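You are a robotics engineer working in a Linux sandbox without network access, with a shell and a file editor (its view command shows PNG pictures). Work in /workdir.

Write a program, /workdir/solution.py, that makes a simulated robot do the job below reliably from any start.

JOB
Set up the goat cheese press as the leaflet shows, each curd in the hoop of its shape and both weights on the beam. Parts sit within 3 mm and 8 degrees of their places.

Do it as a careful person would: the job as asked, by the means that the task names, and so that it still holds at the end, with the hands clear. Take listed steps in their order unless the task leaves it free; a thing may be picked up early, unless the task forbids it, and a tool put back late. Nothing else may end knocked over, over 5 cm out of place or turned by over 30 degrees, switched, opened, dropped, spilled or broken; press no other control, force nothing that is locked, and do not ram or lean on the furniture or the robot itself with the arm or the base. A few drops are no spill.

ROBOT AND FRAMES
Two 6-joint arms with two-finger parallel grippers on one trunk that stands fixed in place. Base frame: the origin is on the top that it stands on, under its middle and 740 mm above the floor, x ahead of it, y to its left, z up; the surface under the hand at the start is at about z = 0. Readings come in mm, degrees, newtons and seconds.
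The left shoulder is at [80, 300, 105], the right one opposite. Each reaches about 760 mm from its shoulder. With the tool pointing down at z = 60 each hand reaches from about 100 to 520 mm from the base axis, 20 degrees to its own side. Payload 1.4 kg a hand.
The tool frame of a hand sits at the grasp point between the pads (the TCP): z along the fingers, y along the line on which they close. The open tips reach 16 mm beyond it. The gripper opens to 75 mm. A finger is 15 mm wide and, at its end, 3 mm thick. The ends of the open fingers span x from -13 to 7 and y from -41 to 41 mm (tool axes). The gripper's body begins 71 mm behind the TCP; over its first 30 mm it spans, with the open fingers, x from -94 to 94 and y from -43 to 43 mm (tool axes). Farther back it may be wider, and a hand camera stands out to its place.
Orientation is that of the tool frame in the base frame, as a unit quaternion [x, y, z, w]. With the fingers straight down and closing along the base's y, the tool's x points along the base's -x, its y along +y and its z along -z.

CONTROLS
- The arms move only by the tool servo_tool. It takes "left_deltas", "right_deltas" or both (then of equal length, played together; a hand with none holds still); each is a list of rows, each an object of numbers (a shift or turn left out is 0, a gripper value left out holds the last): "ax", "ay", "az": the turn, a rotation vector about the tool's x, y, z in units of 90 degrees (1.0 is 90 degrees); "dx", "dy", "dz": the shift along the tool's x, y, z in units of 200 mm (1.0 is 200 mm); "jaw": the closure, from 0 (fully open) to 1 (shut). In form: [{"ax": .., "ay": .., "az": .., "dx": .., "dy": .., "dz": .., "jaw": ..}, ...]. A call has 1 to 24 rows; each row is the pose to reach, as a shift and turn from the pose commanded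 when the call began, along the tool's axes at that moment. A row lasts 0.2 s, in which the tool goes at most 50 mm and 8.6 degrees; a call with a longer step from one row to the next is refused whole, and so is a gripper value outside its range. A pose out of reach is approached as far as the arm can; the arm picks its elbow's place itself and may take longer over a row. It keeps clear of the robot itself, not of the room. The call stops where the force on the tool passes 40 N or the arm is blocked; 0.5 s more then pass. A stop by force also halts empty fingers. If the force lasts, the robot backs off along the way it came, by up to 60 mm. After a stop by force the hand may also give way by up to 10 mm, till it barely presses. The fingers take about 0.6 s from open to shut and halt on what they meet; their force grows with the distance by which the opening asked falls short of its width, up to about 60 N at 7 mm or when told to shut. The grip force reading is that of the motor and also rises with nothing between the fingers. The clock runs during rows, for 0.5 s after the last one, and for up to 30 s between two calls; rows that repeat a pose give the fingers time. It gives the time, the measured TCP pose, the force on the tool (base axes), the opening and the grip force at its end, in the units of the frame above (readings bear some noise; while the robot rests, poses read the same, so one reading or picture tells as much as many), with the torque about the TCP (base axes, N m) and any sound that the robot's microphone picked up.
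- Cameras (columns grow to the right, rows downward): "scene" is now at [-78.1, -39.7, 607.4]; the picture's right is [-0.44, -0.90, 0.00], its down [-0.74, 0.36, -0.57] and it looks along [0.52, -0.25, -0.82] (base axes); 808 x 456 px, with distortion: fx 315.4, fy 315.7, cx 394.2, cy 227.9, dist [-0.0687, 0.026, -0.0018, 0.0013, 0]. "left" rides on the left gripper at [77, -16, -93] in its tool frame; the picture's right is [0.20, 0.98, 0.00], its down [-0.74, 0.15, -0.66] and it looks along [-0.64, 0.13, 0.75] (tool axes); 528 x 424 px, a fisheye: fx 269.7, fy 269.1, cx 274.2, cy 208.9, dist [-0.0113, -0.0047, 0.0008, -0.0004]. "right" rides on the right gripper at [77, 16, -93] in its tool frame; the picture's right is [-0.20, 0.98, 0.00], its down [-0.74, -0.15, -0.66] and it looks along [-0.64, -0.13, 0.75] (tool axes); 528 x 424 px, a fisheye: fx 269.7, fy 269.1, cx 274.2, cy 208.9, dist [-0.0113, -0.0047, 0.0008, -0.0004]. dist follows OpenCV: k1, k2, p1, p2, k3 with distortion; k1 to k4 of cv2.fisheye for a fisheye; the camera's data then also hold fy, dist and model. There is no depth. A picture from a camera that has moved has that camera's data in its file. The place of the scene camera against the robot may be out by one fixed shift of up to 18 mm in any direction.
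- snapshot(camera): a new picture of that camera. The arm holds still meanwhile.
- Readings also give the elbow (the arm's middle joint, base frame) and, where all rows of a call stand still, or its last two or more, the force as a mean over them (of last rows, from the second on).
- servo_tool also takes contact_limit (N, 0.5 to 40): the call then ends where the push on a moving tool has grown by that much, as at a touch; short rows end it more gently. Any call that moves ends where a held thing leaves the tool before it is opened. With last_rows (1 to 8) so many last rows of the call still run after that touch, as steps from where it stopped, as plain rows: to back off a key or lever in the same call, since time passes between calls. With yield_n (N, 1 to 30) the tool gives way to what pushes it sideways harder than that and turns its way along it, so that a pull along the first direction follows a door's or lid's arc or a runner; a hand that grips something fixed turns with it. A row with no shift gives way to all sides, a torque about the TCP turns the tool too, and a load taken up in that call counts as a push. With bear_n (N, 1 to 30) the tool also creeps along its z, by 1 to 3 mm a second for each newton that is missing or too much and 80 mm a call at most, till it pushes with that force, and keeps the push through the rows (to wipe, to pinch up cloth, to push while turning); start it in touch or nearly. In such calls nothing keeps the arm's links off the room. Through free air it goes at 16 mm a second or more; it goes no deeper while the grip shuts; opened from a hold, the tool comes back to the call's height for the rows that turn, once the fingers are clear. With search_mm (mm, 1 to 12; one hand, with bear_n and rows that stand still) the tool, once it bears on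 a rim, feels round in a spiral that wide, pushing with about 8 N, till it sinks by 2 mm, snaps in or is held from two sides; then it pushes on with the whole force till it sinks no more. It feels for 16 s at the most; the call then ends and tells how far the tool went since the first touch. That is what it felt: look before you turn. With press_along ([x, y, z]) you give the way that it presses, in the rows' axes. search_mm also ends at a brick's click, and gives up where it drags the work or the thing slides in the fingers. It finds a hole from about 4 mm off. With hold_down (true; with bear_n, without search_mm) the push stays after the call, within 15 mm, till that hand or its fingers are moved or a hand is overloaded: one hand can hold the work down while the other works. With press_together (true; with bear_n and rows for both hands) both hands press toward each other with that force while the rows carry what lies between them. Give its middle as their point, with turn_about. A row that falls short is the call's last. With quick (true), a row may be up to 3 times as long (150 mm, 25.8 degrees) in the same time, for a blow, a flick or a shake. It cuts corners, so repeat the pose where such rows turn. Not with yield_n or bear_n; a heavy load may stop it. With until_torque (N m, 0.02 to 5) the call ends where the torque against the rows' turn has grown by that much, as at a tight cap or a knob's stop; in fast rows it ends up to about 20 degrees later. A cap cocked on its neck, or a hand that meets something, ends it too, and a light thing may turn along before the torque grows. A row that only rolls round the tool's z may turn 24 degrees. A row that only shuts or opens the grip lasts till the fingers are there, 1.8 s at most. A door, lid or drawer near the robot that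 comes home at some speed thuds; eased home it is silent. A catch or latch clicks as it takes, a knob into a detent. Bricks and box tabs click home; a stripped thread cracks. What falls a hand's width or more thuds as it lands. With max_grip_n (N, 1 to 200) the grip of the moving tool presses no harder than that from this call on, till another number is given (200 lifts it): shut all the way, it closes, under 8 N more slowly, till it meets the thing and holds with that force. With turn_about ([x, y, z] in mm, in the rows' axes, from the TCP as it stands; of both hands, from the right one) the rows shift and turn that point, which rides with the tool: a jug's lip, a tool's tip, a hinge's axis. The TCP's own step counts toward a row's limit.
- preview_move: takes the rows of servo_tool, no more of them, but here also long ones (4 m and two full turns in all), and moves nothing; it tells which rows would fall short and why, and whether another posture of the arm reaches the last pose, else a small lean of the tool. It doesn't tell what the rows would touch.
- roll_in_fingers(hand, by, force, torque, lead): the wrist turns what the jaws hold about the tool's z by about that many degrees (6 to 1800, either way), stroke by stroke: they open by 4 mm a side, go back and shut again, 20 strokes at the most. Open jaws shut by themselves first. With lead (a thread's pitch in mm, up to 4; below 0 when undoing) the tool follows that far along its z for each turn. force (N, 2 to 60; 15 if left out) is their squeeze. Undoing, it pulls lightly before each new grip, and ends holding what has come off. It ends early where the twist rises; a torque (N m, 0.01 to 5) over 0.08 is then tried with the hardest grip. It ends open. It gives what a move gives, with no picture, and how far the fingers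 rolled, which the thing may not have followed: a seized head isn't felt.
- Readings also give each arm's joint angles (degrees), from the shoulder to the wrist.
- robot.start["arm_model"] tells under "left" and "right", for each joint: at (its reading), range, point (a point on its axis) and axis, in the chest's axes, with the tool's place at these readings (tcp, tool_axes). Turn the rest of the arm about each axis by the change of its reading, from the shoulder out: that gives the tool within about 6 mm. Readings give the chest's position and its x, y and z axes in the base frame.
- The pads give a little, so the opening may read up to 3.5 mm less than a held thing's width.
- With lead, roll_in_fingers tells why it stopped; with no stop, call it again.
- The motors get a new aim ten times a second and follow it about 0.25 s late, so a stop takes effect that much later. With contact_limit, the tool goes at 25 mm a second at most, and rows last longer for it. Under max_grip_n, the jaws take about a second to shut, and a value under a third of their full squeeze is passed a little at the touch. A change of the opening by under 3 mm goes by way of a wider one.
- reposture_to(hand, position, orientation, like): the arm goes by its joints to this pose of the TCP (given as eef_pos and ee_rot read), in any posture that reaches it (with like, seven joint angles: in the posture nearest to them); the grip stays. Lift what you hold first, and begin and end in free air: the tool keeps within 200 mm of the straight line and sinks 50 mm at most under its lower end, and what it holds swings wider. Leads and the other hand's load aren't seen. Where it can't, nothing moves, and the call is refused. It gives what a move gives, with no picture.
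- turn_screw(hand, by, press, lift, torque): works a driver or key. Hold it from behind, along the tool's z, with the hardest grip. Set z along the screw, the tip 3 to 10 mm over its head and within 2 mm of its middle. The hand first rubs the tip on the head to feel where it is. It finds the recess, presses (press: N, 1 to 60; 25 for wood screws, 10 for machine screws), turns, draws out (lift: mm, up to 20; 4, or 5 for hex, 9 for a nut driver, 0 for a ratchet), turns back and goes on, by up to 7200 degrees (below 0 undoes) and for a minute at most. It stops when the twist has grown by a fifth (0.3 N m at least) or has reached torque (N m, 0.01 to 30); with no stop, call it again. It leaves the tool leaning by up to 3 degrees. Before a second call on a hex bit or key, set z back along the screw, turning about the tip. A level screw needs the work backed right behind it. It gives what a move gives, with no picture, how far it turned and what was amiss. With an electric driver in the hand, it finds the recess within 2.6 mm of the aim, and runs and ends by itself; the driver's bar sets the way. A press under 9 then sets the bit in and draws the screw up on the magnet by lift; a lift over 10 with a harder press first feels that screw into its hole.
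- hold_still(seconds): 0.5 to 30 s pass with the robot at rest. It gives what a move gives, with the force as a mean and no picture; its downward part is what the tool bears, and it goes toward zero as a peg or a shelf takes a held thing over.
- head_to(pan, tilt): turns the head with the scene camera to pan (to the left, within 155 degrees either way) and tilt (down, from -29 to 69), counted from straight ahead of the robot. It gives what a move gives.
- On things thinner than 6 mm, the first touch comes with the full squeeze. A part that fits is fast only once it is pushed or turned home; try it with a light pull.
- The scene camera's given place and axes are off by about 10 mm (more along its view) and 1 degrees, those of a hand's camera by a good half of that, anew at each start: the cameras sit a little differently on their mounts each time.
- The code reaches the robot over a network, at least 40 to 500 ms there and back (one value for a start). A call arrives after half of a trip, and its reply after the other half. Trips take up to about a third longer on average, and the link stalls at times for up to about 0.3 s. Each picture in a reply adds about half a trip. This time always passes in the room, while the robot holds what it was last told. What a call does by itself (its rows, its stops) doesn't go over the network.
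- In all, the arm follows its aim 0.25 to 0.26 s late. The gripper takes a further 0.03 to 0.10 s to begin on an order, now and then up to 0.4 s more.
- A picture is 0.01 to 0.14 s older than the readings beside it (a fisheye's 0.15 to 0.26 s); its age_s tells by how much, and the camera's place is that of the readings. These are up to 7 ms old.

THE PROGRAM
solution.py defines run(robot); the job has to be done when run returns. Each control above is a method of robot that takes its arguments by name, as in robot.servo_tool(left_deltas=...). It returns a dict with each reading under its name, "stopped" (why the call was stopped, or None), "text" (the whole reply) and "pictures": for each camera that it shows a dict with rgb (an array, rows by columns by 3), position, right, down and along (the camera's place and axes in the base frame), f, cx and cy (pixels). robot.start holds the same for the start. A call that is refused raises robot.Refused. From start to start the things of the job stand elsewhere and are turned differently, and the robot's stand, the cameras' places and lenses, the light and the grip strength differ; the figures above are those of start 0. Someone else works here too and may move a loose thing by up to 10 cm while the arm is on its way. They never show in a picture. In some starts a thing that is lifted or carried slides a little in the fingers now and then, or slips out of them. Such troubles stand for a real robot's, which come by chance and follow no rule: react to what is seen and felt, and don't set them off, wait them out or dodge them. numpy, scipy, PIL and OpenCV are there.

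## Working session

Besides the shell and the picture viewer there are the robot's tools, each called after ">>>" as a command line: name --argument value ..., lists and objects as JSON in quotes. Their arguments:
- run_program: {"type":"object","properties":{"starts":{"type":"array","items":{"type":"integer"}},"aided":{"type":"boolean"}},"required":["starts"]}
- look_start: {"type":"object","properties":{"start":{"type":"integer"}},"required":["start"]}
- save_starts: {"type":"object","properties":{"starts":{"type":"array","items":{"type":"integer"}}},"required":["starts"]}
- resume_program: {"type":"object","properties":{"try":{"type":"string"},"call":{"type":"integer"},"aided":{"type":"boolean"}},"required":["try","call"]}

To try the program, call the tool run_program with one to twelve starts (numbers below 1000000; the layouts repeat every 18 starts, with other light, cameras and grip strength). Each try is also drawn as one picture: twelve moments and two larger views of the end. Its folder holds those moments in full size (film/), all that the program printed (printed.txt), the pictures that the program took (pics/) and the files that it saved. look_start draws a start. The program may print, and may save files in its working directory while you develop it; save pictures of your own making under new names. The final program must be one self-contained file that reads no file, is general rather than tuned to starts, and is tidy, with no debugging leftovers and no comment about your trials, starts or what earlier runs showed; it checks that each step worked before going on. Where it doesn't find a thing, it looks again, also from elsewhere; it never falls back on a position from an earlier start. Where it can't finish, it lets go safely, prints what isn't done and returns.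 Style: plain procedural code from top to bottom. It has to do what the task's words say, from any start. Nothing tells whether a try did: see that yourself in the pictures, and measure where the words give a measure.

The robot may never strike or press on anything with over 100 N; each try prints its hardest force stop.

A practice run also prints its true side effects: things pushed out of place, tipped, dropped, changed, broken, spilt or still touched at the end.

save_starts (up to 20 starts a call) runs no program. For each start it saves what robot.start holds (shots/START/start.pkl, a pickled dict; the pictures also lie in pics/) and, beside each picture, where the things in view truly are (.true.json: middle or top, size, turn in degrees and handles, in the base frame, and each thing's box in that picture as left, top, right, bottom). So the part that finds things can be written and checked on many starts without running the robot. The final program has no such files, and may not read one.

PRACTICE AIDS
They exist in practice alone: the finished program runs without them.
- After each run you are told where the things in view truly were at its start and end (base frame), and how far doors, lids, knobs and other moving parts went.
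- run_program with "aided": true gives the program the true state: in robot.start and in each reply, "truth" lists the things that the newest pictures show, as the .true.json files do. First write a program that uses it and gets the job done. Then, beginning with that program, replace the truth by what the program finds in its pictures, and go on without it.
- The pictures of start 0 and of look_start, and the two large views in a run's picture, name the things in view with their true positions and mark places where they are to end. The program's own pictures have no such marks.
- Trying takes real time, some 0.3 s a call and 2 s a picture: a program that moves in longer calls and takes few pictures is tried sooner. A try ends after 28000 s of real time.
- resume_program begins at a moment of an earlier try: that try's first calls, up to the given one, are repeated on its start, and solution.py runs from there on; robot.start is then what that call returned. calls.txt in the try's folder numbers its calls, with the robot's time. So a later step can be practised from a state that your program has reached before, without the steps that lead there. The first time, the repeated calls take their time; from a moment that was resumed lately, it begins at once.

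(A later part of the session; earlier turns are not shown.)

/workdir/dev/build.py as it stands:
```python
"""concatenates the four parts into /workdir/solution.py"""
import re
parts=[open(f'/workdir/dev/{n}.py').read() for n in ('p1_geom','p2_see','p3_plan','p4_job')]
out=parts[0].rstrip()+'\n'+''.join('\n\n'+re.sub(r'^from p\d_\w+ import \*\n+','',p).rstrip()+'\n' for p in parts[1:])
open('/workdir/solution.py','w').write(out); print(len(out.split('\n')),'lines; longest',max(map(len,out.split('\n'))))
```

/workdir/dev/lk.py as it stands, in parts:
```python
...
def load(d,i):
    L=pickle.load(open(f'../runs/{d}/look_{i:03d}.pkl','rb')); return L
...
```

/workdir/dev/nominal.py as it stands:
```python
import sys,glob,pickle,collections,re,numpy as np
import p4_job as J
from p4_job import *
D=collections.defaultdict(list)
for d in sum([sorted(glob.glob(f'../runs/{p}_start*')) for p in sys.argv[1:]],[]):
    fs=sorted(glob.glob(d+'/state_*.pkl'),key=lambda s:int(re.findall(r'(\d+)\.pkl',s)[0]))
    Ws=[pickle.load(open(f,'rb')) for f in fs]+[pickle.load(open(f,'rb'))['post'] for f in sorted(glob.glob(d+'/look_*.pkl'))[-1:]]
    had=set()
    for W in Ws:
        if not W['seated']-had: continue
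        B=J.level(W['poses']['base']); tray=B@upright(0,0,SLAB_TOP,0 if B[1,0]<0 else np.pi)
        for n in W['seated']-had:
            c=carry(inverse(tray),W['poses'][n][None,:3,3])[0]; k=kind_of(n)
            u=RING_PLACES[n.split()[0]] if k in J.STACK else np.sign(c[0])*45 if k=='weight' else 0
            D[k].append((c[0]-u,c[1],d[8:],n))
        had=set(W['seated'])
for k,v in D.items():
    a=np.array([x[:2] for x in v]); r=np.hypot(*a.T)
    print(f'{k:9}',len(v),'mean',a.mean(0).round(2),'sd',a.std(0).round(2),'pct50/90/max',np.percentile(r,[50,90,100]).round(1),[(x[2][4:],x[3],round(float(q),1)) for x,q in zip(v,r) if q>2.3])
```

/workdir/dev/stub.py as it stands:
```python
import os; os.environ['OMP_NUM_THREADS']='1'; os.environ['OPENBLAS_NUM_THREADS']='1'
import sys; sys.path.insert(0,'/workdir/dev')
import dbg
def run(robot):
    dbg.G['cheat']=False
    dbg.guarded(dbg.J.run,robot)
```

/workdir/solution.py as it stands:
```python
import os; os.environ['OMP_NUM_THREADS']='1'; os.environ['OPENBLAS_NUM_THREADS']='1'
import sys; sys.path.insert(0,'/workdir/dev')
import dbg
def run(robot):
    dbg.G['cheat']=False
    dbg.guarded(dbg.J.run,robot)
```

```bash
cd /workdir/dev; python3 build.py; cmp ../solution.py ../old3/solution_024.py && echo restored; OMP_NUM_THREADS=1 python3 nominal.py 027 2>&1 | tail -16 | cut -c1-220; cat rep.sh; bash rep.sh 027 2>&1 | cut -c1-170 | head -40
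```

```text
1909 lines; longest 120
restored
tray      12 mean [ 0.23 -0.03] sd [0.55 0.46] pct50/90/max [0.6 1.1 1.3] []
plate     36 mean [ 0.04 -0.45] sd [0.82 0.73] pct50/90/max [1.1 1.8 2.2] []
hoop      36 mean [-0.05 -0.35] sd [0.67 0.55] pct50/90/max [0.9 1.4 1.9] []
curd      36 mean [-0.09 -0.3 ] sd [0.64 0.66] pct50/90/max [0.9 1.3 2. ] []
follower  36 mean [ 0.05 -0.  ] sd [0.44 0.64] pct50/90/max [0.6 1.2 1.8] []
beam      12 mean [ 0.11 -0.01] sd [0.33 0.43] pct50/90/max [0.5 0.8 0.8] []
weight    24 mean [-0.07 -0.08] sd [0.41 0.59] pct50/90/max [0.7 1.1 1.1] []
#!/bin/bash
# rep.sh batch : troubles of each run
for d in /workdir/runs/$1_start*; do echo "== $(basename $d)"; grep -hE "^set_aside [a-z]|^lose  |^(close_on|line_up|inspect) -> False|STOP|REACH|^travel -> [^N]|thud|Traceback|est False|put_in_place -> [^N]" $d/dbg.txt | sed -e 's/(right hand)//; s/; the commanded.*//; s/F \[[^]]*\]//' | cut -c1-150 | head -${2:-12}; done
== 027_start148
== 027_start149
  #456 t795 11r 46.7mm   -> [253.9 -355.3 185.1]  op 57.7 0.1  REACH: row 3 (row 3: joint 4 at its end (1 is at the shoulder); short by 6.0 mm and 3.0
  #457 t796 10r 40.0mm   -> [253.5 -354.5 184.7]  op 57.7 0.0  REACH: row 1 (row 1: joint 4 at its end (1 is at the shoulder); short by 4.0 mm and 1.0
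travel -> fell short
  #484 t840 10r 61.1mm   -> [232.2 -234.4 191.8]  op 62.6 0.0  REACH: row 4 (row 4: joint 4 at its end (1 is at the shoulder); short by 12.0 mm and 6.
  #485 t841 8r 44.0mm   -> [233.0 -234.1 190.7]  op 62.6 0.0  REACH: row 1 (row 1: joint 4 at its end (1 is at the shoulder); short by 4.0 mm and 2.0 
travel -> fell short
  #522 t899 12r 67.1mm   -> [258.5 -323.1 193.7]  op 62.2 0.1  REACH: row 6 (row 6: joint 4 at its end (1 is at the shoulder); short by 10.0 mm and 6.
  #523 t900 8r 35.7mm   -> [259.1 -323.3 192.5]  op 62.2 0.0  REACH: row 1 (row 1: joint 4 at its end (1 is at the shoulder); short by 3.0 mm and 2.0 
travel -> fell short
== 027_start150
== 027_start151
  #469 t895 14r 65.4mm   -> [295.0 -232.9 196.0]  op 61.9 0.1  REACH: row 5 (row 5: joint 4 at its end (1 is at the shoulder); short by 5.0 mm and 4.0
  #470 t896 11r 43.9mm   -> [295.7 -232.9 195.2]  op 61.9 0.1  REACH: row 1 (row 1: joint 4 at its end (1 is at the shoulder); short by 3.0 mm and 2.0
travel -> fell short
  #499 t946 13r 64.0mm   -> [278.6 -341.1 199.6]  op 62.3 0.0  REACH: row 6 (row 6: joint 4 at its end (1 is at the shoulder); short by 5.0 mm and 3.0
  #500 t947 9r 34.5mm   -> [279.8 -341.1 198.6]  op 62.3 0.1  REACH: row 1 (row 1: joint 4 at its end (1 is at the shoulder); short by 3.0 mm and 2.0 
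travel -> fell short
== 027_start152
  #472 t877 9r 64.3mm   -> [269.8 -285.8 180.8]  op 57.6 0.0  REACH: row 2 (row 2: joint 4 at its end (1 is at the shoulder); short by 9.0 mm and 1.0 
  #473 t878 8r 57.3mm   -> [269.3 -285.8 181.9]  op 57.6 0.0  REACH: row 1 (row 1: joint 4 at its end (1 is at the shoulder); short by 8.0 mm and 0.0 
travel -> fell short
  #516 t946 16r 67.7mm   -> [277.3 -223.5 210.9]  op 62.1 0.1  REACH: row 8 (row 8: joint 4 at its end (1 is at the shoulder); short by 4.0 mm and 3.0
  #517 t947 10r 31.3mm   -> [277.4 -222.3 210.2]  op 62.1 0.1  REACH: row 1 (row 1: joint 4 at its end (1 is at the shoulder); short by 4.0 mm and 2.0
travel -> fell short
  #546 t1002 10r 53.9mm   -> [269.7 -330.7 199.2]  op 62.8 0.0  REACH: row 3 (row 3: joint 4 at its end (1 is at the shoulder); short by 6.0 mm and 4.
  #547 t1003 10r 41.9mm   -> [269.7 -330.7 199.2]  op 62.8 0.1  REACH: row 1 (row 1: joint 4 at its end (1 is at the shoulder); short by 10.0 mm and 0
travel -> fell short
== 027_start153
== 027_start154
  #503 t916 10r 39.8mm   -> [262.9 -318.7 199.2]  op 62.6 0.0  REACH: row 4 (row 4: joint 4 at its end (1 is at the shoulder); short by 9.0 mm and 7.0
  #504 t917 9r 28.1mm   -> [263.5 -319.8 198.0]  op 62.6 0.1  REACH: row 1 (row 1: joint 4 at its end (1 is at the shoulder); short by 4.0 mm and 2.0 
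travel -> fell short
== 027_start155
  #444 t754 8r 69.4mm   -> [285.1 -286.2 176.1]  op 57.6 0.0  REACH: row 1 (row 1: joint 4 at its end (1 is at the shoulder); short by 6.0 mm and 0.0 
  #445 t754 8r 65.5mm   -> [285.1 -286.2 176.1]  op 57.6 0.0  REACH: row 1 (row 1: joint 4 at its end (1 is at the shoulder); short by 10.0 mm and 0.0
travel -> fell short
  #480 t805 11r 63.4mm   -> [288.1 -243.0 201.1]  op 62.8 0.1  REACH: row 4 (row 4: joint 4 at its end (1 is at the shoulder); short by 9.0 mm and 5.0
  #481 t806 10r 46.4mm   -> [288.0 -243.1 201.1]  op 62.8 0.1  REACH: row 1 (row 1: joint 4 at its end (1 is at the shoulder); short by 10.0 mm and 0.
```

```bash
cd /workdir; cp dev/stub.py solution.py
```

```text
(no output)
```

>>> run_program --starts '[160,161,162,163,164,165,166,167,168,169,170,171]' --aided true

```text
start 160: the program ran to its end; ended at 1019 s after 501 calls; force stops 0; side effects: none; picture: runs/028_start160/film.png
truly, at the start (base frame, mm): cheese press base middle [312.0, -269.0, 76.0], turned -92.0 degrees; whey tray middle [447.0, -96.0, 8.0], turned -90.0 degrees; round drain plate middle [217.0, -57.0, 8.0], turned -87.0 degrees; round cheese hoop middle [142.0, -543.0, 25.0], turned -121.0 degrees; round curd middle [344.0, -726.0, 23.0], turned -84.0 degrees; round follower middle [342.0, 46.0, 20.0], turned -108.0 degrees; oval drain plate middle [158.0, -449.0, 8.0], turned -103.0 degrees; oval cheese hoop middle [243.0, 46.0, 25.0], turned -109.0 degrees; oval curd middle [429.0, -728.0, 23.0], turned -100.0 degrees; oval follower middle [328.0, -584.0, 20.0], turned -97.0 degrees; square drain plate middle [339.0, -41.0, 8.0], turned -86.0 degrees; square cheese hoop middle [285.0, -480.0, 25.0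], turned -89.0 degrees; square curd middle [259.0, -724.0, 23.0], turned -87.0 degrees; square follower middle [311.0, 173.0, 20.0], turned -81.0 degrees; press beam middle [460.0, -457.0, 20.0], turned -85.0 degrees; iron weight middle [450.0, 109.0, 16.0], turned -56.0 degrees
truly, at the end (base frame, mm): cheese press base middle [312.0, -269.0, 76.0], turned -92.0 degrees; whey tray middle [312.0, -269.0, 29.0], turned -92.0 degrees; round drain plate middle [315.0, -191.0, 33.0], turned 168.0 degrees; round cheese hoop middle [315.0, -191.0, 58.0], turned -74.0 degrees; round follower middle [315.0, -191.0, 91.0], turned -137.0 degrees; oval drain plate middle [312.0, -271.0, 33.0], turned 89.0 degrees; oval cheese hoop middle [312.0, -271.0, 58.0], turned -92.0 degrees; oval follower middle [312.0, -270.0, 91.0], turned -92.0 degrees; square drain plate middle [310.0, -348.0, 33.0], turned 177.0 degrees; square cheese hoop middle [309.0, -348.0, 58.0], turned 87.0 degrees; square follower middle [310.0, -348.0, 91.0], turned 177.0 degrees; press beam middle [312.0, -269.0, 131.0], turned 88.0 degrees; iron weight middle [310.0, -315.0, 142.0], turned -111.0 degrees; iron weight middle [313.0, -225.0, 142.0], turned -65.0 degrees; cheese press leaflet middle [633.0, -98.0, 133.0], turned -87.0 degrees
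real 1630 sim 1018.4 calls 501 looks 134

start 161: the program ran to its end; ended at 960 s after 525 calls; force stops 0; side effects: none; picture: runs/028_start161/film.png
truly, at the start (base frame, mm): cheese press base middle [282.0, -291.0, 76.0], turned -82.0 degrees; whey tray middle [453.0, -115.0, 8.0], turned -89.0 degrees; round drain plate middle [150.0, -102.0, 8.0], turned -100.0 degrees; round cheese hoop middle [274.0, -597.0, 25.0], turned -72.0 degrees; round curd middle [278.0, -750.0, 23.0], turned -66.0 degrees; round follower middle [336.0, 45.0, 20.0], turned -81.0 degrees; oval drain plate middle [187.0, -538.0, 8.0], turned -99.0 degrees; oval cheese hoop middle [162.0, 23.0, 25.0], turned -69.0 degrees; oval curd middle [359.0, -725.0, 23.0], turned -82.0 degrees; oval follower middle [371.0, -601.0, 20.0], turned -87.0 degrees; square drain plate middle [346.0, -49.0, 8.0], turned -92.0 degrees; square cheese hoop middle [377.0, -515.0, 25.0], turned -113.0 degrees; square curd middle [197.0, -774.0, 23.0], turned -69.0 degrees; square follower middle [292.0, 180.0, 20.0], turned -65.0 degrees; press beam middle [468.0, -467.0, 20.0], turned -95.0 degrees; iron weight middle [477.0, 63.0, 16.0], turned -87.0 degrees
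truly, at the end (base frame, mm): cheese press base middle [282.0, -291.0, 76.0], turned -82.0 degrees; whey tray middle [281.0, -291.0, 29.0], turned -82.0 degrees; round drain plate middle [270.0, -214.0, 33.0], turned 150.0 degrees; round cheese hoop middle [271.0, -214.0, 58.0], turned -44.0 degrees; round follower middle [271.0, -214.0, 91.0], turned -95.0 degrees; oval drain plate middle [281.0, -292.0, 33.0], turned -83.0 degrees; oval cheese hoop middle [281.0, -292.0, 58.0], turned 97.0 degrees; oval follower middle [281.0, -292.0, 91.0], turned -84.0 degrees; square drain plate middle [292.0, -368.0, 33.0], turned -172.0 degrees; square cheese hoop middle [292.0, -368.0, 58.0], turned 98.0 degrees; square follower middle [293.0, -368.0, 91.0], turned -172.0 degrees; press beam middle [281.0, -291.0, 131.0], turned -82.0 degrees; iron weight middle [287.0, -335.0, 142.0], turned -142.0 degrees; iron weight middle [275.0, -246.0, 142.0], turned -53.0 degrees; cheese press leaflet middle [648.0, -66.0, 133.0], turned -84.0 degrees
FAILED TRY square curd call 255
square curd: slipped out of the fingers
real 1570 sim 960.1 calls 525 looks 137

start 162: the program ran to its end; ended at 912 s after 407 calls; force stops 0; side effects: none; picture: runs/028_start162/film.png
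truly, at the start (base frame, mm): cheese press base middle [310.0, -290.0, 76.0], turned -96.0 degrees; whey tray middle [452.0, -115.0, 8.0], turned -89.0 degrees; round drain plate middle [244.0, -54.0, 8.0], turned -67.0 degrees; round cheese hoop middle [137.0, -471.0, 25.0], turned -114.0 degrees; round curd middle [317.0, -724.0, 23.0], turned -87.0 degrees; round follower middle [337.0, 66.0, 20.0], turned -71.0 degrees; oval drain plate middle [239.0, -512.0, 8.0], turned -73.0 degrees; oval cheese hoop middle [231.0, 61.0, 25.0], turned -82.0 degrees; oval curd middle [402.0, -730.0, 23.0], turned -103.0 degrees; oval follower middle [352.0, -586.0, 20.0], turned -73.0 degrees; square drain plate middle [355.0, -68.0, 8.0], turned -84.0 degrees; square cheese hoop middle [357.0, -502.0, 25.0], turned -96.0 degrees; square curd middle [232.0, -719.0, 23.0], turned -90.0 degrees; square follower middle [316.0, 176.0, 20.0], turned -109.0 degrees; press beam middle [436.0, -454.0, 20.0], turned -87.0 degrees; iron weight middle [459.0, 63.0, 16.0], turned -102.0 degrees
truly, at the end (base frame, mm): cheese press base middle [310.0, -290.0, 76.0], turned -96.0 degrees; whey tray middle [310.0, -290.0, 30.0], turned -96.0 degrees; round drain plate middle [318.0, -212.0, 34.0], turned -168.0 degrees; round cheese hoop middle [318.0, -212.0, 58.0], turned -65.0 degrees; round curd middle [319.0, -212.0, 56.0], turned 37.0 degrees; round follower middle [337.0, 66.0, 20.0], turned -71.0 degrees; oval drain plate middle [310.0, -291.0, 34.0], turned 85.0 degrees; oval cheese hoop middle [310.0, -291.0, 58.0], turned -95.0 degrees; oval curd middle [391.0, -603.0, 20.0], turned -75.0 degrees; oval follower middle [351.0, -585.0, 20.0], turned -74.0 degrees; square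 drain plate middle [303.0, -367.0, 34.0], turned 174.0 degrees; square cheese hoop middle [302.0, -367.0, 58.0], turned 84.0 degrees; square curd middle [303.0, -368.0, 56.0], turned -6.0 degrees; square follower middle [316.0, 176.0, 20.0], turned -109.0 degrees; press beam middle [436.0, -454.0, 20.0], turned -87.0 degrees; iron weight middle [459.0, 63.0, 16.0], turned -102.0 degrees
FAILED TRY oval curd call 349
oval curd: slipped out of the fingers
FAILED TRY oval curd call 364
oval curd: no longer where it was seen
FAILED TRY oval curd call 370
oval curd: no longer where it was seen
FAILED TRY oval curd call 376
oval curd: no longer where it was seen
FAILED TRY oval curd call 390
oval curd: no longer where it was seen
FAILED TRY oval curd call 399
oval curd: no longer where it was seen
FAILED TRY oval curd call 405
oval curd: no longer where it was seen
Not done: oval curd, square follower, round follower, oval follower, beam, first weight, second weight
real 1419 sim 911.6 calls 407 looks 115

start 163: the program ran to its end; ended at 910 s after 544 calls; force stops 0; side effects: none; picture: runs/028_start163/film.png
truly, at the start (base frame, mm): cheese press base middle [279.0, -271.0, 76.0], turned -85.0 degrees; whey tray middle [450.0, -101.0, 8.0], turned -87.0 degrees; round drain plate middle [257.0, -45.0, 8.0], turned -85.0 degrees; round cheese hoop middle [255.0, -622.0, 25.0], turned -103.0 degrees; round curd middle [437.0, -707.0, 23.0], turned -77.0 degrees; round follower middle [263.0, 81.0, 20.0], turned -96.0 degrees; oval drain plate middle [161.0, -508.0, 8.0], turned -79.0 degrees; oval cheese hoop middle [187.0, 33.0, 25.0], turned -88.0 degrees; oval curd middle [522.0, -698.0, 23.0], turned -93.0 degrees; oval follower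 middle [334.0, -601.0, 20.0], turned -99.0 degrees; square drain plate middle [340.0, -38.0, 8.0], turned -90.0 degrees; square cheese hoop middle [311.0, -522.0, 25.0], turned -82.0 degrees; square follower middle [271.0, 173.0, 20.0], turned -118.0 degrees; press beam middle [439.0, -421.0, 20.0], turned -92.0 degrees; iron weight middle [444.0, 95.0, 16.0], turned -56.0 degrees; iron weight middle [527.0, -440.0, 16.0], turned -62.0 degrees
truly, at the end (base frame, mm): cheese press base middle [279.0, -271.0, 76.0], turned -85.0 degrees; whey tray middle [278.0, -271.0, 29.0], turned -85.0 degrees; round drain plate middle [272.0, -194.0, 33.0], turned -170.0 degrees; round cheese hoop middle [272.0, -193.0, 58.0], turned -33.0 degrees; round follower middle [272.0, -194.0, 91.0], turned -140.0 degrees; oval drain plate middle [278.0, -272.0, 33.0], turned 95.0 degrees; oval cheese hoop middle [278.0, -272.0, 58.0], turned -86.0 degrees; oval follower middle [278.0, -272.0, 91.0], turned -86.0 degrees; square drain plate middle [284.0, -348.0, 33.0], turned -175.0 degrees; square cheese hoop middle [285.0, -348.0, 58.0], turned 94.0 degrees; square follower middle [286.0, -348.0, 91.0], turned -176.0 degrees; press beam middle [279.0, -271.0, 131.0], turned -85.0 degrees; iron weight middle [282.0, -316.0, 142.0], turned -109.0 degrees; iron weight middle [275.0, -227.0, 142.0], turned -22.0 degrees; cheese press leaflet middle [648.0, -56.0, 133.0], turned -98.0 degrees
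real 1533 sim 910.3 calls 544 looks 143

start 164: the program ran to its end; ended at 971 s after 604 calls; force stops 0; side effects: none; picture: runs/028_start164/film.png
truly, at the start (base frame, mm): cheese press base middle [317.0, -296.0, 76.0], turned -90.0 degrees; whey tray middle [455.0, -119.0, 8.0], turned -93.0 degrees; round drain plate middle [159.0, -110.0, 8.0], turned -97.0 degrees; round cheese hoop middle [199.0, -617.0, 25.0], turned -51.0 degrees; round follower middle [265.0, 51.0, 20.0], turned -90.0 degrees; oval drain plate middle [187.0, -435.0, 8.0], turned -78.0 degrees; oval cheese hoop middle [176.0, 62.0, 25.0], turned -108.0 degrees; oval curd middle [497.0, -751.0, 23.0], turned -111.0 degrees; oval follower middle [325.0, -608.0, 20.0], turned -82.0 degrees; square drain plate middle [337.0, -60.0, 8.0], turned -91.0 degrees; square cheese hoop middle [330.0, -511.0, 25.0], turned -76.0 degrees; square follower middle [369.0, 117.0, 20.0], turned -88.0 degrees; press beam middle [443.0, -437.0, 20.0], turned -84.0 degrees; iron weight middle [467.0, 111.0, 16.0], turned -104.0 degrees; iron weight middle [560.0, -409.0, 16.0], turned -114.0 degrees; curd board middle [414.0, -734.0, 4.0], turned -102.0 degrees
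truly, at the end (base frame, mm): cheese press base middle [317.0, -296.0, 76.0], turned -90.0 degrees; whey tray middle [318.0, -296.0, 29.0], turned -90.0 degrees; round drain plate middle [319.0, -218.0, 33.0], turned 148.0 degrees; round cheese hoop middle [318.0, -219.0, 58.0], turned -14.0 degrees; round follower middle [319.0, -219.0, 91.0], turned -137.0 degrees; oval drain plate middle [318.0, -297.0, 33.0], turned 89.0 degrees; oval cheese hoop middle [317.0, -296.0, 58.0], turned -90.0 degrees; oval follower middle [317.0, -297.0, 91.0], turned -89.0 degrees; square drain plate middle [317.0, -374.0, 33.0], turned -180.0 degrees; square cheese hoop middle [317.0, -375.0, 58.0], turned 0.0 degrees; square follower middle [316.0, -374.0, 91.0], turned 180.0 degrees; press beam middle [317.0, -295.0, 131.0], turned 90.0 degrees; iron weight middle [317.0, -341.0, 142.0], turned -159.0 degrees; iron weight middle [316.0, -250.0, 142.0], turned -91.0 degrees; cheese press leaflet middle [660.0, -120.0, 133.0], turned -82.0 degrees
FAILED TRY oval plate call 163
oval plate: not right in its seat
real 1679 sim 970.6 calls 604 looks 153

start 165: the program ran to its end; ended at 1033 s after 515 calls; force stops 0; side effects: none; picture: runs/028_start165/film.png
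truly, at the start (base frame, mm): cheese press base middle [308.0, -272.0, 76.0], turned -92.0 degrees; whey tray middle [456.0, -132.0, 8.0], turned -97.0 degrees; round drain plate middle [177.0, -150.0, 8.0], turned -58.0 degrees; round cheese hoop middle [183.0, -558.0, 25.0], turned -97.0 degrees; round curd middle [305.0, -734.0, 23.0], turned -75.0 degrees; round follower middle [346.0, 34.0, 20.0], turned -103.0 degrees; oval drain plate middle [163.0, -464.0, 8.0], turned -79.0 degrees; oval cheese hoop middle [231.0, 56.0, 25.0], turned -127.0 degrees; oval curd middle [389.0, -722.0, 23.0], turned -91.0 degrees; oval follower middle [256.0, -590.0, 20.0], turned -103.0 degrees; square drain plate middle [347.0, -53.0, 8.0], turned -82.0 degrees; square cheese hoop middle [341.0, -501.0, 25.0], turned -70.0 degrees; square curd middle [221.0, -745.0, 23.0], turned -78.0 degrees; square follower middle [355.0, 154.0, 20.0], turned -106.0 degrees; press beam middle [453.0, -485.0, 20.0], turned -81.0 degrees; iron weight middle [441.0, 96.0, 16.0], turned -72.0 degrees
truly, at the end (base frame, mm): cheese press base middle [308.0, -272.0, 76.0], turned -92.0 degrees; whey tray middle [307.0, -273.0, 29.0], turned -92.0 degrees; round drain plate middle [310.0, -194.0, 33.0], turned -136.0 degrees; round cheese hoop middle [311.0, -194.0, 58.0], turned -66.0 degrees; round follower middle [311.0, -195.0, 91.0], turned -134.0 degrees; oval drain plate middle [307.0, -274.0, 33.0], turned 88.0 degrees; oval cheese hoop middle [308.0, -273.0, 58.0], turned -92.0 degrees; oval follower middle [308.0, -273.0, 91.0], turned -92.0 degrees; square drain plate middle [305.0, -351.0, 33.0], turned 178.0 degrees; square cheese hoop middle [305.0, -351.0, 58.0], turned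 -2.0 degrees; square follower middle [305.0, -352.0, 91.0], turned 177.0 degrees; press beam middle [309.0, -272.0, 131.0], turned 88.0 degrees; iron weight middle [307.0, -318.0, 142.0], turned -125.0 degrees; iron weight middle [309.0, -227.0, 142.0], turned -66.0 degrees; cheese press leaflet middle [648.0, -122.0, 133.0], turned -93.0 degrees
real 1717 sim 1032.4 calls 515 looks 135

start 166: the program ran to its end; ended at 980 s after 547 calls; force stops 0; side effects: none; picture: runs/028_start166/film.png
truly, at the start (base frame, mm): cheese press base middle [280.0, -291.0, 76.0], turned -84.0 degrees; whey tray middle [465.0, -113.0, 8.0], turned -88.0 degrees; round drain plate middle [237.0, -60.0, 8.0], turned -85.0 degrees; round cheese hoop middle [193.0, -632.0, 25.0], turned -66.0 degrees; round curd middle [436.0, -726.0, 23.0], turned -78.0 degrees; round follower middle [348.0, 51.0, 20.0], turned -58.0 degrees; oval drain plate middle [257.0, -508.0, 8.0], turned -98.0 degrees; oval cheese hoop middle [152.0, -48.0, 25.0], turned -108.0 degrees; oval curd middle [521.0, -719.0, 23.0], turned -94.0 degrees; oval follower middle [331.0, -612.0, 20.0], turned -98.0 degrees; square drain plate middle [355.0, -56.0, 8.0], turned -79.0 degrees; square cheese hoop middle [340.0, -516.0, 25.0], turned -61.0 degrees; square follower middle [360.0, 131.0, 20.0], turned -80.0 degrees; press beam middle [431.0, -456.0, 20.0], turned -94.0 degrees; iron weight middle [458.0, 93.0, 16.0], turned -77.0 degrees; iron weight middle [541.0, -432.0, 16.0], turned -81.0 degrees
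truly, at the end (base frame, mm): cheese press base middle [280.0, -291.0, 76.0], turned -84.0 degrees; whey tray middle [279.0, -290.0, 29.0], turned -84.0 degrees; round drain plate middle [271.0, -213.0, 33.0], turned -173.0 degrees; round cheese hoop middle [271.0, -214.0, 58.0], turned -28.0 degrees; round follower middle [271.0, -214.0, 91.0], turned -91.0 degrees; oval drain plate middle [279.0, -292.0, 33.0], turned -83.0 degrees; oval cheese hoop middle [280.0, -292.0, 58.0], turned 98.0 degrees; oval follower middle [280.0, -292.0, 91.0], turned -82.0 degrees; square drain plate middle [289.0, -368.0, 33.0], turned -174.0 degrees; square cheese hoop middle [289.0, -368.0, 58.0], turned 6.0 degrees; square follower middle [288.0, -368.0, 91.0], turned -175.0 degrees; press beam middle [280.0, -291.0, 131.0], turned -83.0 degrees; iron weight middle [274.0, -247.0, 142.0], turned -78.0 degrees; iron weight middle [284.0, -336.0, 142.0], turned -78.0 degrees; cheese press leaflet middle [660.0, -77.0, 133.0], turned -87.0 degrees
FAILED TRY oval plate call 128
oval plate: slipped out of the fingers
FAILED TRY first weight call 480
first weight: slipped out of the fingers
real 1604 sim 979.9 calls 547 looks 145

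start 167: the program ran to its end; ended at 926 s after 561 calls; force stops 0; side effects: none; picture: runs/028_start167/film.png
truly, at the start (base frame, mm): cheese press base middle [235.0, -276.0, 76.0], turned -77.0 degrees; whey tray middle [430.0, -152.0, 8.0], turned -95.0 degrees; round drain plate middle [212.0, -60.0, 8.0], turned -86.0 degrees; round cheese hoop middle [196.0, -599.0, 25.0], turned -81.0 degrees; round curd middle [207.0, -708.0, 23.0], turned -76.0 degrees; round follower middle [236.0, 32.0, 20.0], turned -69.0 degrees; oval drain plate middle [120.0, -527.0, 8.0], turned -83.0 degrees; oval cheese hoop middle [122.0, 6.0, 25.0], turned -73.0 degrees; oval curd middle [291.0, -697.0, 23.0], turned -92.0 degrees; oval follower middle [313.0, -597.0, 20.0], turned -77.0 degrees; square drain plate middle [300.0, -55.0, 8.0], turned -99.0 degrees; square cheese hoop middle [237.0, -513.0, 25.0], turned -73.0 degrees; square curd middle [123.0, -718.0, 23.0], turned -79.0 degrees; square follower middle [305.0, 133.0, 20.0], turned -114.0 degrees; press beam middle [407.0, -467.0, 20.0], turned -88.0 degrees; iron weight middle [423.0, 82.0, 16.0], turned -120.0 degrees
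truly, at the end (base frame, mm): cheese press base middle [235.0, -276.0, 76.0], turned -77.0 degrees; whey tray middle [235.0, -275.0, 29.0], turned -77.0 degrees; round drain plate middle [217.0, -200.0, 33.0], turned -177.0 degrees; round cheese hoop middle [217.0, -200.0, 58.0], turned -40.0 degrees; round follower middle [217.0, -200.0, 91.0], turned -97.0 degrees; oval drain plate middle [234.0, -276.0, 33.0], turned -77.0 degrees; oval cheese hoop middle [234.0, -276.0, 58.0], turned 103.0 degrees; oval follower middle [234.0, -276.0, 91.0], turned -77.0 degrees; square drain plate middle [252.0, -352.0, 33.0], turned -167.0 degrees; square cheese hoop middle [252.0, -352.0, 58.0], turned 103.0 degrees; square follower middle [251.0, -353.0, 91.0], turned -166.0 degrees; press beam middle [235.0, -275.0, 131.0], turned -77.0 degrees; iron weight middle [244.0, -320.0, 142.0], turned -174.0 degrees; iron weight middle [224.0, -232.0, 142.0], turned -14.0 degrees; cheese press leaflet middle [638.0, -65.0, 133.0], turned -91.0 degrees
real 1547 sim 926.1 calls 561 looks 146

start 168: the program ran to its end; ended at 926 s after 524 calls; force stops 0; side effects: none; picture: runs/028_start168/film.png
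truly, at the start (base frame, mm): cheese press base middle [266.0, -283.0, 76.0], turned -86.0 degrees; whey tray middle [451.0, -84.0, 8.0], turned -87.0 degrees; round drain plate middle [186.0, -48.0, 8.0], turned -77.0 degrees; round cheese hoop middle [150.0, -607.0, 25.0], turned -106.0 degrees; round curd middle [379.0, -727.0, 23.0], turned -88.0 degrees; round follower middle [348.0, 35.0, 20.0], turned -83.0 degrees; oval drain plate middle [224.0, -505.0, 8.0], turned -95.0 degrees; oval cheese hoop middle [263.0, 51.0, 25.0], turned -128.0 degrees; oval curd middle [463.0, -735.0, 23.0], turned -104.0 degrees; oval follower middle [346.0, -617.0, 20.0], turned -79.0 degrees; square drain plate middle [343.0, -57.0, 8.0], turned -85.0 degrees; square cheese hoop middle [355.0, -488.0, 25.0], turned -85.0 degrees; square curd middle [294.0, -720.0, 23.0], turned -91.0 degrees; square follower middle [319.0, 147.0, 20.0], turned -63.0 degrees; press beam middle [440.0, -422.0, 20.0], turned -85.0 degrees; iron weight middle [434.0, 95.0, 16.0], turned -99.0 degrees
truly, at the end (base frame, mm): cheese press base middle [266.0, -283.0, 76.0], turned -86.0 degrees; whey tray middle [266.0, -283.0, 29.0], turned -86.0 degrees; round drain plate middle [261.0, -205.0, 33.0], turned 178.0 degrees; round cheese hoop middle [261.0, -205.0, 58.0], turned -55.0 degrees; round follower middle [261.0, -206.0, 91.0], turned -113.0 degrees; oval drain plate middle [266.0, -284.0, 33.0], turned 94.0 degrees; oval cheese hoop middle [266.0, -284.0, 58.0], turned -86.0 degrees; oval follower middle [267.0, -285.0, 91.0], turned -86.0 degrees; square drain plate middle [271.0, -361.0, 33.0], turned -176.0 degrees; square cheese hoop middle [271.0, -361.0, 58.0], turned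 4.0 degrees; square follower middle [271.0, -362.0, 91.0], turned -177.0 degrees; press beam middle [267.0, -283.0, 131.0], turned 94.0 degrees; iron weight middle [269.0, -329.0, 142.0], turned -158.0 degrees; iron weight middle [263.0, -238.0, 142.0], turned -56.0 degrees; cheese press leaflet middle [654.0, -10.0, 133.0], turned -92.0 degrees
real 1582 sim 925.6 calls 524 looks 136

start 169: the program ran to its end; ended at 980 s after 543 calls; force stops 0; side effects: none; picture: runs/028_start169/film.png
truly, at the start (base frame, mm): cheese press base middle [279.0, -285.0, 76.0], turned -101.0 degrees; whey tray middle [458.0, -166.0, 8.0], turned -92.0 degrees; round drain plate middle [218.0, -62.0, 8.0], turned -94.0 degrees; round cheese hoop middle [200.0, -628.0, 25.0], turned -87.0 degrees; round curd middle [428.0, -733.0, 23.0], turned -69.0 degrees; round follower middle [243.0, 58.0, 20.0], turned -90.0 degrees; oval drain plate middle [252.0, -512.0, 8.0], turned -80.0 degrees; oval cheese hoop middle [165.0, 41.0, 25.0], turned -101.0 degrees; oval curd middle [510.0, -711.0, 23.0], turned -85.0 degrees; oval follower middle [335.0, -608.0, 20.0], turned -97.0 degrees; square drain plate middle [356.0, -46.0, 8.0], turned -88.0 degrees; square cheese hoop middle [328.0, -511.0, 25.0], turned -86.0 degrees; square follower middle [306.0, 152.0, 20.0], turned -114.0 degrees; press beam middle [423.0, -477.0, 20.0], turned -90.0 degrees; iron weight middle [468.0, 59.0, 16.0], turned -76.0 degrees; iron weight middle [532.0, -455.0, 16.0], turned -122.0 degrees
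truly, at the end (base frame, mm): cheese press base middle [279.0, -285.0, 76.0], turned -101.0 degrees; whey tray middle [280.0, -285.0, 29.0], turned -100.0 degrees; round drain plate middle [293.0, -209.0, 33.0], turned 152.0 degrees; round cheese hoop middle [293.0, -209.0, 58.0], turned -63.0 degrees; round follower middle [293.0, -209.0, 91.0], turned -142.0 degrees; oval drain plate middle [279.0, -286.0, 33.0], turned 80.0 degrees; oval cheese hoop middle [279.0, -287.0, 58.0], turned -100.0 degrees; oval follower middle [278.0, -287.0, 91.0], turned -100.0 degrees; square drain plate middle [266.0, -362.0, 33.0], turned 170.0 degrees; square cheese hoop middle [266.0, -362.0, 58.0], turned -9.0 degrees; square follower middle [266.0, -362.0, 91.0], turned 171.0 degrees; press beam middle [279.0, -286.0, 131.0], turned 79.0 degrees; iron weight middle [286.0, -241.0, 142.0], turned -93.0 degrees; iron weight middle [270.0, -330.0, 142.0], turned -116.0 degrees; cheese press leaflet middle [661.0, -36.0, 133.0], turned -93.0 degrees
FAILED TRY square curd call 280
square curd: slipped out of the fingers
real 1647 sim 979.6 calls 543 looks 139

start 170: the program ran to its end; ended at 1000 s after 521 calls; force stops 0; side effects: none; picture: runs/028_start170/film.png
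truly, at the start (base frame, mm): cheese press base middle [269.0, -282.0, 76.0], turned -100.0 degrees; whey tray middle [461.0, -130.0, 8.0], turned -99.0 degrees; round drain plate middle [176.0, -45.0, 8.0], turned -49.0 degrees; round cheese hoop middle [238.0, -599.0, 25.0], turned -91.0 degrees; round curd middle [329.0, -733.0, 23.0], turned -62.0 degrees; round follower middle [355.0, 47.0, 20.0], turned -74.0 degrees; oval drain plate middle [213.0, -508.0, 8.0], turned -110.0 degrees; oval cheese hoop middle [255.0, 61.0, 25.0], turned -85.0 degrees; oval curd middle [408.0, -703.0, 23.0], turned -78.0 degrees; oval follower middle [305.0, -597.0, 20.0], turned -93.0 degrees; square drain plate middle [342.0, -40.0, 8.0], turned -86.0 degrees; square cheese hoop middle [328.0, -502.0, 25.0], turned -87.0 degrees; square curd middle [250.0, -764.0, 23.0], turned -65.0 degrees; square follower middle [295.0, 181.0, 20.0], turned -57.0 degrees; press beam middle [442.0, -459.0, 20.0], turned -95.0 degrees; iron weight middle [521.0, 72.0, 16.0], turned -86.0 degrees
truly, at the end (base frame, mm): cheese press base middle [269.0, -282.0, 76.0], turned -100.0 degrees; whey tray middle [269.0, -281.0, 29.0], turned -99.0 degrees; round drain plate middle [281.0, -205.0, 33.0], turned -164.0 degrees; round cheese hoop middle [281.0, -205.0, 58.0], turned -91.0 degrees; round follower middle [281.0, -205.0, 91.0], turned -104.0 degrees; oval drain plate middle [269.0, -283.0, 33.0], turned -99.0 degrees; oval cheese hoop middle [269.0, -283.0, 58.0], turned -99.0 degrees; oval follower middle [268.0, -284.0, 91.0], turned -99.0 degrees; square drain plate middle [256.0, -358.0, 33.0], turned 170.0 degrees; square cheese hoop middle [257.0, -359.0, 58.0], turned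 -10.0 degrees; square follower middle [257.0, -359.0, 91.0], turned -100.0 degrees; press beam middle [269.0, -283.0, 131.0], turned 80.0 degrees; iron weight middle [263.0, -327.0, 142.0], turned -132.0 degrees; iron weight middle [276.0, -238.0, 142.0], turned -55.0 degrees; cheese press leaflet middle [672.0, -43.0, 133.0], turned -88.0 degrees
FAILED TRY tray call 34
tray: slipped out of the fingers
real 1607 sim 999.5 calls 521 looks 137

start 171: the program ran to its end; ended at 1100 s after 569 calls; force stops 0; side effects: none; picture: runs/028_start171/film.png
truly, at the start (base frame, mm): cheese press base middle [301.0, -296.0, 76.0], turned -92.0 degrees; whey tray middle [453.0, -115.0, 8.0], turned -89.0 degrees; round drain plate middle [237.0, -85.0, 8.0], turned -74.0 degrees; round cheese hoop middle [195.0, -604.0, 25.0], turned -97.0 degrees; round curd middle [284.0, -734.0, 23.0], turned -93.0 degrees; round follower middle [351.0, 53.0, 20.0], turned -82.0 degrees; oval drain plate middle [157.0, -496.0, 8.0], turned -90.0 degrees; oval cheese hoop middle [183.0, 70.0, 25.0], turned -79.0 degrees; oval curd middle [367.0, -750.0, 23.0], turned -109.0 degrees; oval follower middle [353.0, -602.0, 20.0], turned -114.0 degrees; square drain plate middle [346.0, -44.0, 8.0], turned -78.0 degrees; square cheese hoop middle [274.0, -511.0, 25.0], turned -97.0 degrees; square curd middle [200.0, -719.0, 23.0], turned -96.0 degrees; square follower middle [375.0, 134.0, 20.0], turned -57.0 degrees; press beam middle [476.0, -418.0, 20.0], turned -93.0 degrees; iron weight middle [472.0, 90.0, 16.0], turned -65.0 degrees
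truly, at the end (base frame, mm): cheese press base middle [301.0, -296.0, 76.0], turned -92.0 degrees; whey tray middle [301.0, -296.0, 29.0], turned -92.0 degrees; round drain plate middle [304.0, -218.0, 33.0], turned -170.0 degrees; round cheese hoop middle [303.0, -218.0, 58.0], turned -61.0 degrees; round follower middle [303.0, -218.0, 91.0], turned -118.0 degrees; oval drain plate middle [301.0, -298.0, 33.0], turned 88.0 degrees; oval cheese hoop middle [301.0, -298.0, 58.0], turned -92.0 degrees; oval follower middle [301.0, -298.0, 91.0], turned -92.0 degrees; square drain plate middle [299.0, -374.0, 33.0], turned 178.0 degrees; square cheese hoop middle [299.0, -375.0, 58.0], turned -2.0 degrees; square follower middle [299.0, -376.0, 91.0], turned -92.0 degrees; press beam middle [301.0, -297.0, 131.0], turned -92.0 degrees; iron weight middle [299.0, -341.0, 142.0], turned -132.0 degrees; iron weight middle [302.0, -251.0, 142.0], turned -70.0 degrees; cheese press leaflet middle [626.0, -125.0, 133.0], turned -88.0 degrees
real 1714 sim 1099.5 calls 569 looks 143
```

```bash
cd /workdir/dev; python3 build.py; awk '/put_in_place oval curd/{f=1} f' ../runs/028_start162/dbg.txt | grep -v "^travel\|^  #" | cut -c1-200 | head -40; python3 - <<'EOF'
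import pickle,glob
for f in sorted(glob.glob('../runs/028_start162/look_*.pkl'))[-26:-16]:
    L=pickle.load(open(f,'rb'))
    print(f[-7:-4],[(t['centre'],t['tilt'],t['foot_top_z']) for t in L['truth'] if t['name']=='oval curd'])
EOF
```

```text
1909 lines; longest 120
put_in_place oval curd (call 326, real 1103s)
pick_up oval curd (call 326, real 1103s)
 L82 oc93/2 bea97/0 of100/1 boa100/1   play [0.3 -0.8 -0.0] tool [325.4 -728.8 77.5]
close_on oval curd (call 330, real 1114s)
 L83 oc75/3 bea98/0 boa100/1   play [-0.0 -1.2 -0.5] tool [343.1 -735.3 45.4]
close_on -> True
 L84 oc+65/4 bea98/1 boa100/2   play [-0.0 0.2 0.1] tool [339.3 -732.0 52.1]
    oc vs seat [25.4 -443.7 -20.7] [0.5 -8.0] inhand [11.4 -0.1 30.1]  | truth z [20.0, 51.0] tilt 0 err [-59.7 -9.0 -0.2 -0.9]
pick_up -> True
set_in_seat oval curd (call 339, real 1131s)
set_in_seat -> False
lose  (call 340, real 1149s)
lose -> None
 L85 bea94/1 of88/3 boa100/1 sw94/1 lea96/21  MISSING {'oval curd'} play [-1.1 0.5 0.3] tool [333.7 -567.3 137.3]
inspect square curd (call 343, real 1156s)
 L86 bea97/0 tra83/1 bas91/0 rh88/2 oh95/1 sh91/1 of98/1 sw91/1 boa100/0 sc100/0 lea75/4 rc100/0  MISSING {'oval curd'} play [-0.2 0.5 -0.0] tool [327.5 -369.1 135.7]
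SEATED? square curd est True [0.8 0.1 0.1 -0.1] true True [0.3 1.2 0.0 0.0 0.0]
inspect -> True
inspect round curd (call 345, real 1162s)
 L87 tra81/2 bea99/1 bas89/1 oh89/1 sh97/1 rh95/4 of98/1 sw90/1 boa91/1 rc98/0 lea73/3 fw100/2 sc100/0  MISSING {'oval curd'} play [-0.0 -0.4 -0.2] tool [362.9 -226.1 132.6]
SEATED? round curd est True [1.3 0.1 0.1 0.0] true True [-0.5 0.8 0.0 0.0 0.0]
inspect -> True
inspect oval hoop (call 347, real 1169s)
 L88 tra69/1 bea98/0 bas91/0 oh89/0 sh90/0 rh93/3 boa97/0 of98/1 sw86/1 rc100/1 sc100/1 op100/1 lea!48/1  MISSING {'oval curd'} play [-0.1 0.3 0.0] tool [345.7 -303.2 145.2]
SEATED? oval hoop est True [0.5 0.2 0.1 -0.1] true True [-0.0 0.1 0.0 0.0 1.0]
inspect -> True
put_in_place -> slipped out of the fingers
put_in_place oval curd (call 349, real 1175s)
 L89 bea96/0 boa100/1 of91/1  MISSING {'oval curd'} play [-0.1 -0.0 0.0] tool [278.9 -545.4 204.5]
 L90 bas85/2 bea91/2 boa99/1 sh90/2 of92/1 tra81/0 sw93/1  MISSING {'oval curd'} play [-0.8 0.6 -0.1] tool [164.3 -579.8 206.2]
 L91 bas86/1 bea95/1 sh96/1 boa99/0 tra78/0 of98/1 sw98/1 oh94/1  MISSING {'oval curd'} play [0.2 0.3 -0.1] tool [156.7 -486.1 194.5]
 L92 bea100/1 tra80/1 sh94/1 bas90/1 boa100/1 of92/1 oh93/0 sc100/1 sw98/1  MISSING {'oval curd'} play [-0.4 -0.6 0.0] tool [247.2 -367.8 194.7]
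 L93 bea96/1 sw98/1 of90/1 lea82/16 boa100/4  MISSING {'oval curd'} play [0.5 -0.0 -0.9] tool [414.1 -431.0 205.6]
 L94 bas91/1 tra!66/1 bea97/0 oh87/0 sh81/1 rh86/3 rf100/0 of94/0 boa100/0 fw98/1 sw96/1 lea!55/6 sc100/0 rc100/0 new oc  play [-0.1 0.3 -0.1] tool [241.6 -300.5 190.6]
pick_up oval curd (call 361, real 1220s)
 L95 bea92/0 oc!12/4 of98/2 bas89/4 boa91/5 sw97/0 lea78/20  MISSING {'oval curd'} play [0.2 -0.2 -0.5] tool [361.2 -642.9 55.5]
pick_up -> False
put_in_place -> no longer where it was seen
put_in_place oval curd (call 364, real 1229s)
 L96 bea96/0 boa100/1 of89/1  MISSING {'oval curd'} play [-0.2 0.2 0.4] tool [281.4 -546.9 201.7]
090 [([391.0, -603.0, 20.0], 25, [-3.0, 43.0])]
091 [([391.0, -603.0, 20.0], 25, [-3.0, 43.0])]
092 [([391.0, -603.0, 20.0], 25, [-3.0, 43.0])]
093 [([391.0, -603.0, 20.0], 25, [-3.0, 43.0])]
094 [([391.0, -603.0, 20.0], 25, [-3.0, 43.0])]
095 [([391.0, -603.0, 20.0], 25, [-3.0, 43.0])]
096 [([391.0, -603.0, 20.0], 25, [-3.0, 43.0])]
097 [([391.0, -603.0, 20.0], 25, [-3.0, 43.0])]
098 [([391.0, -603.0, 20.0], 25, [-3.0, 43.0])]
099 [([391.0, -603.0, 20.0], 25, [-3.0, 43.0])]
```

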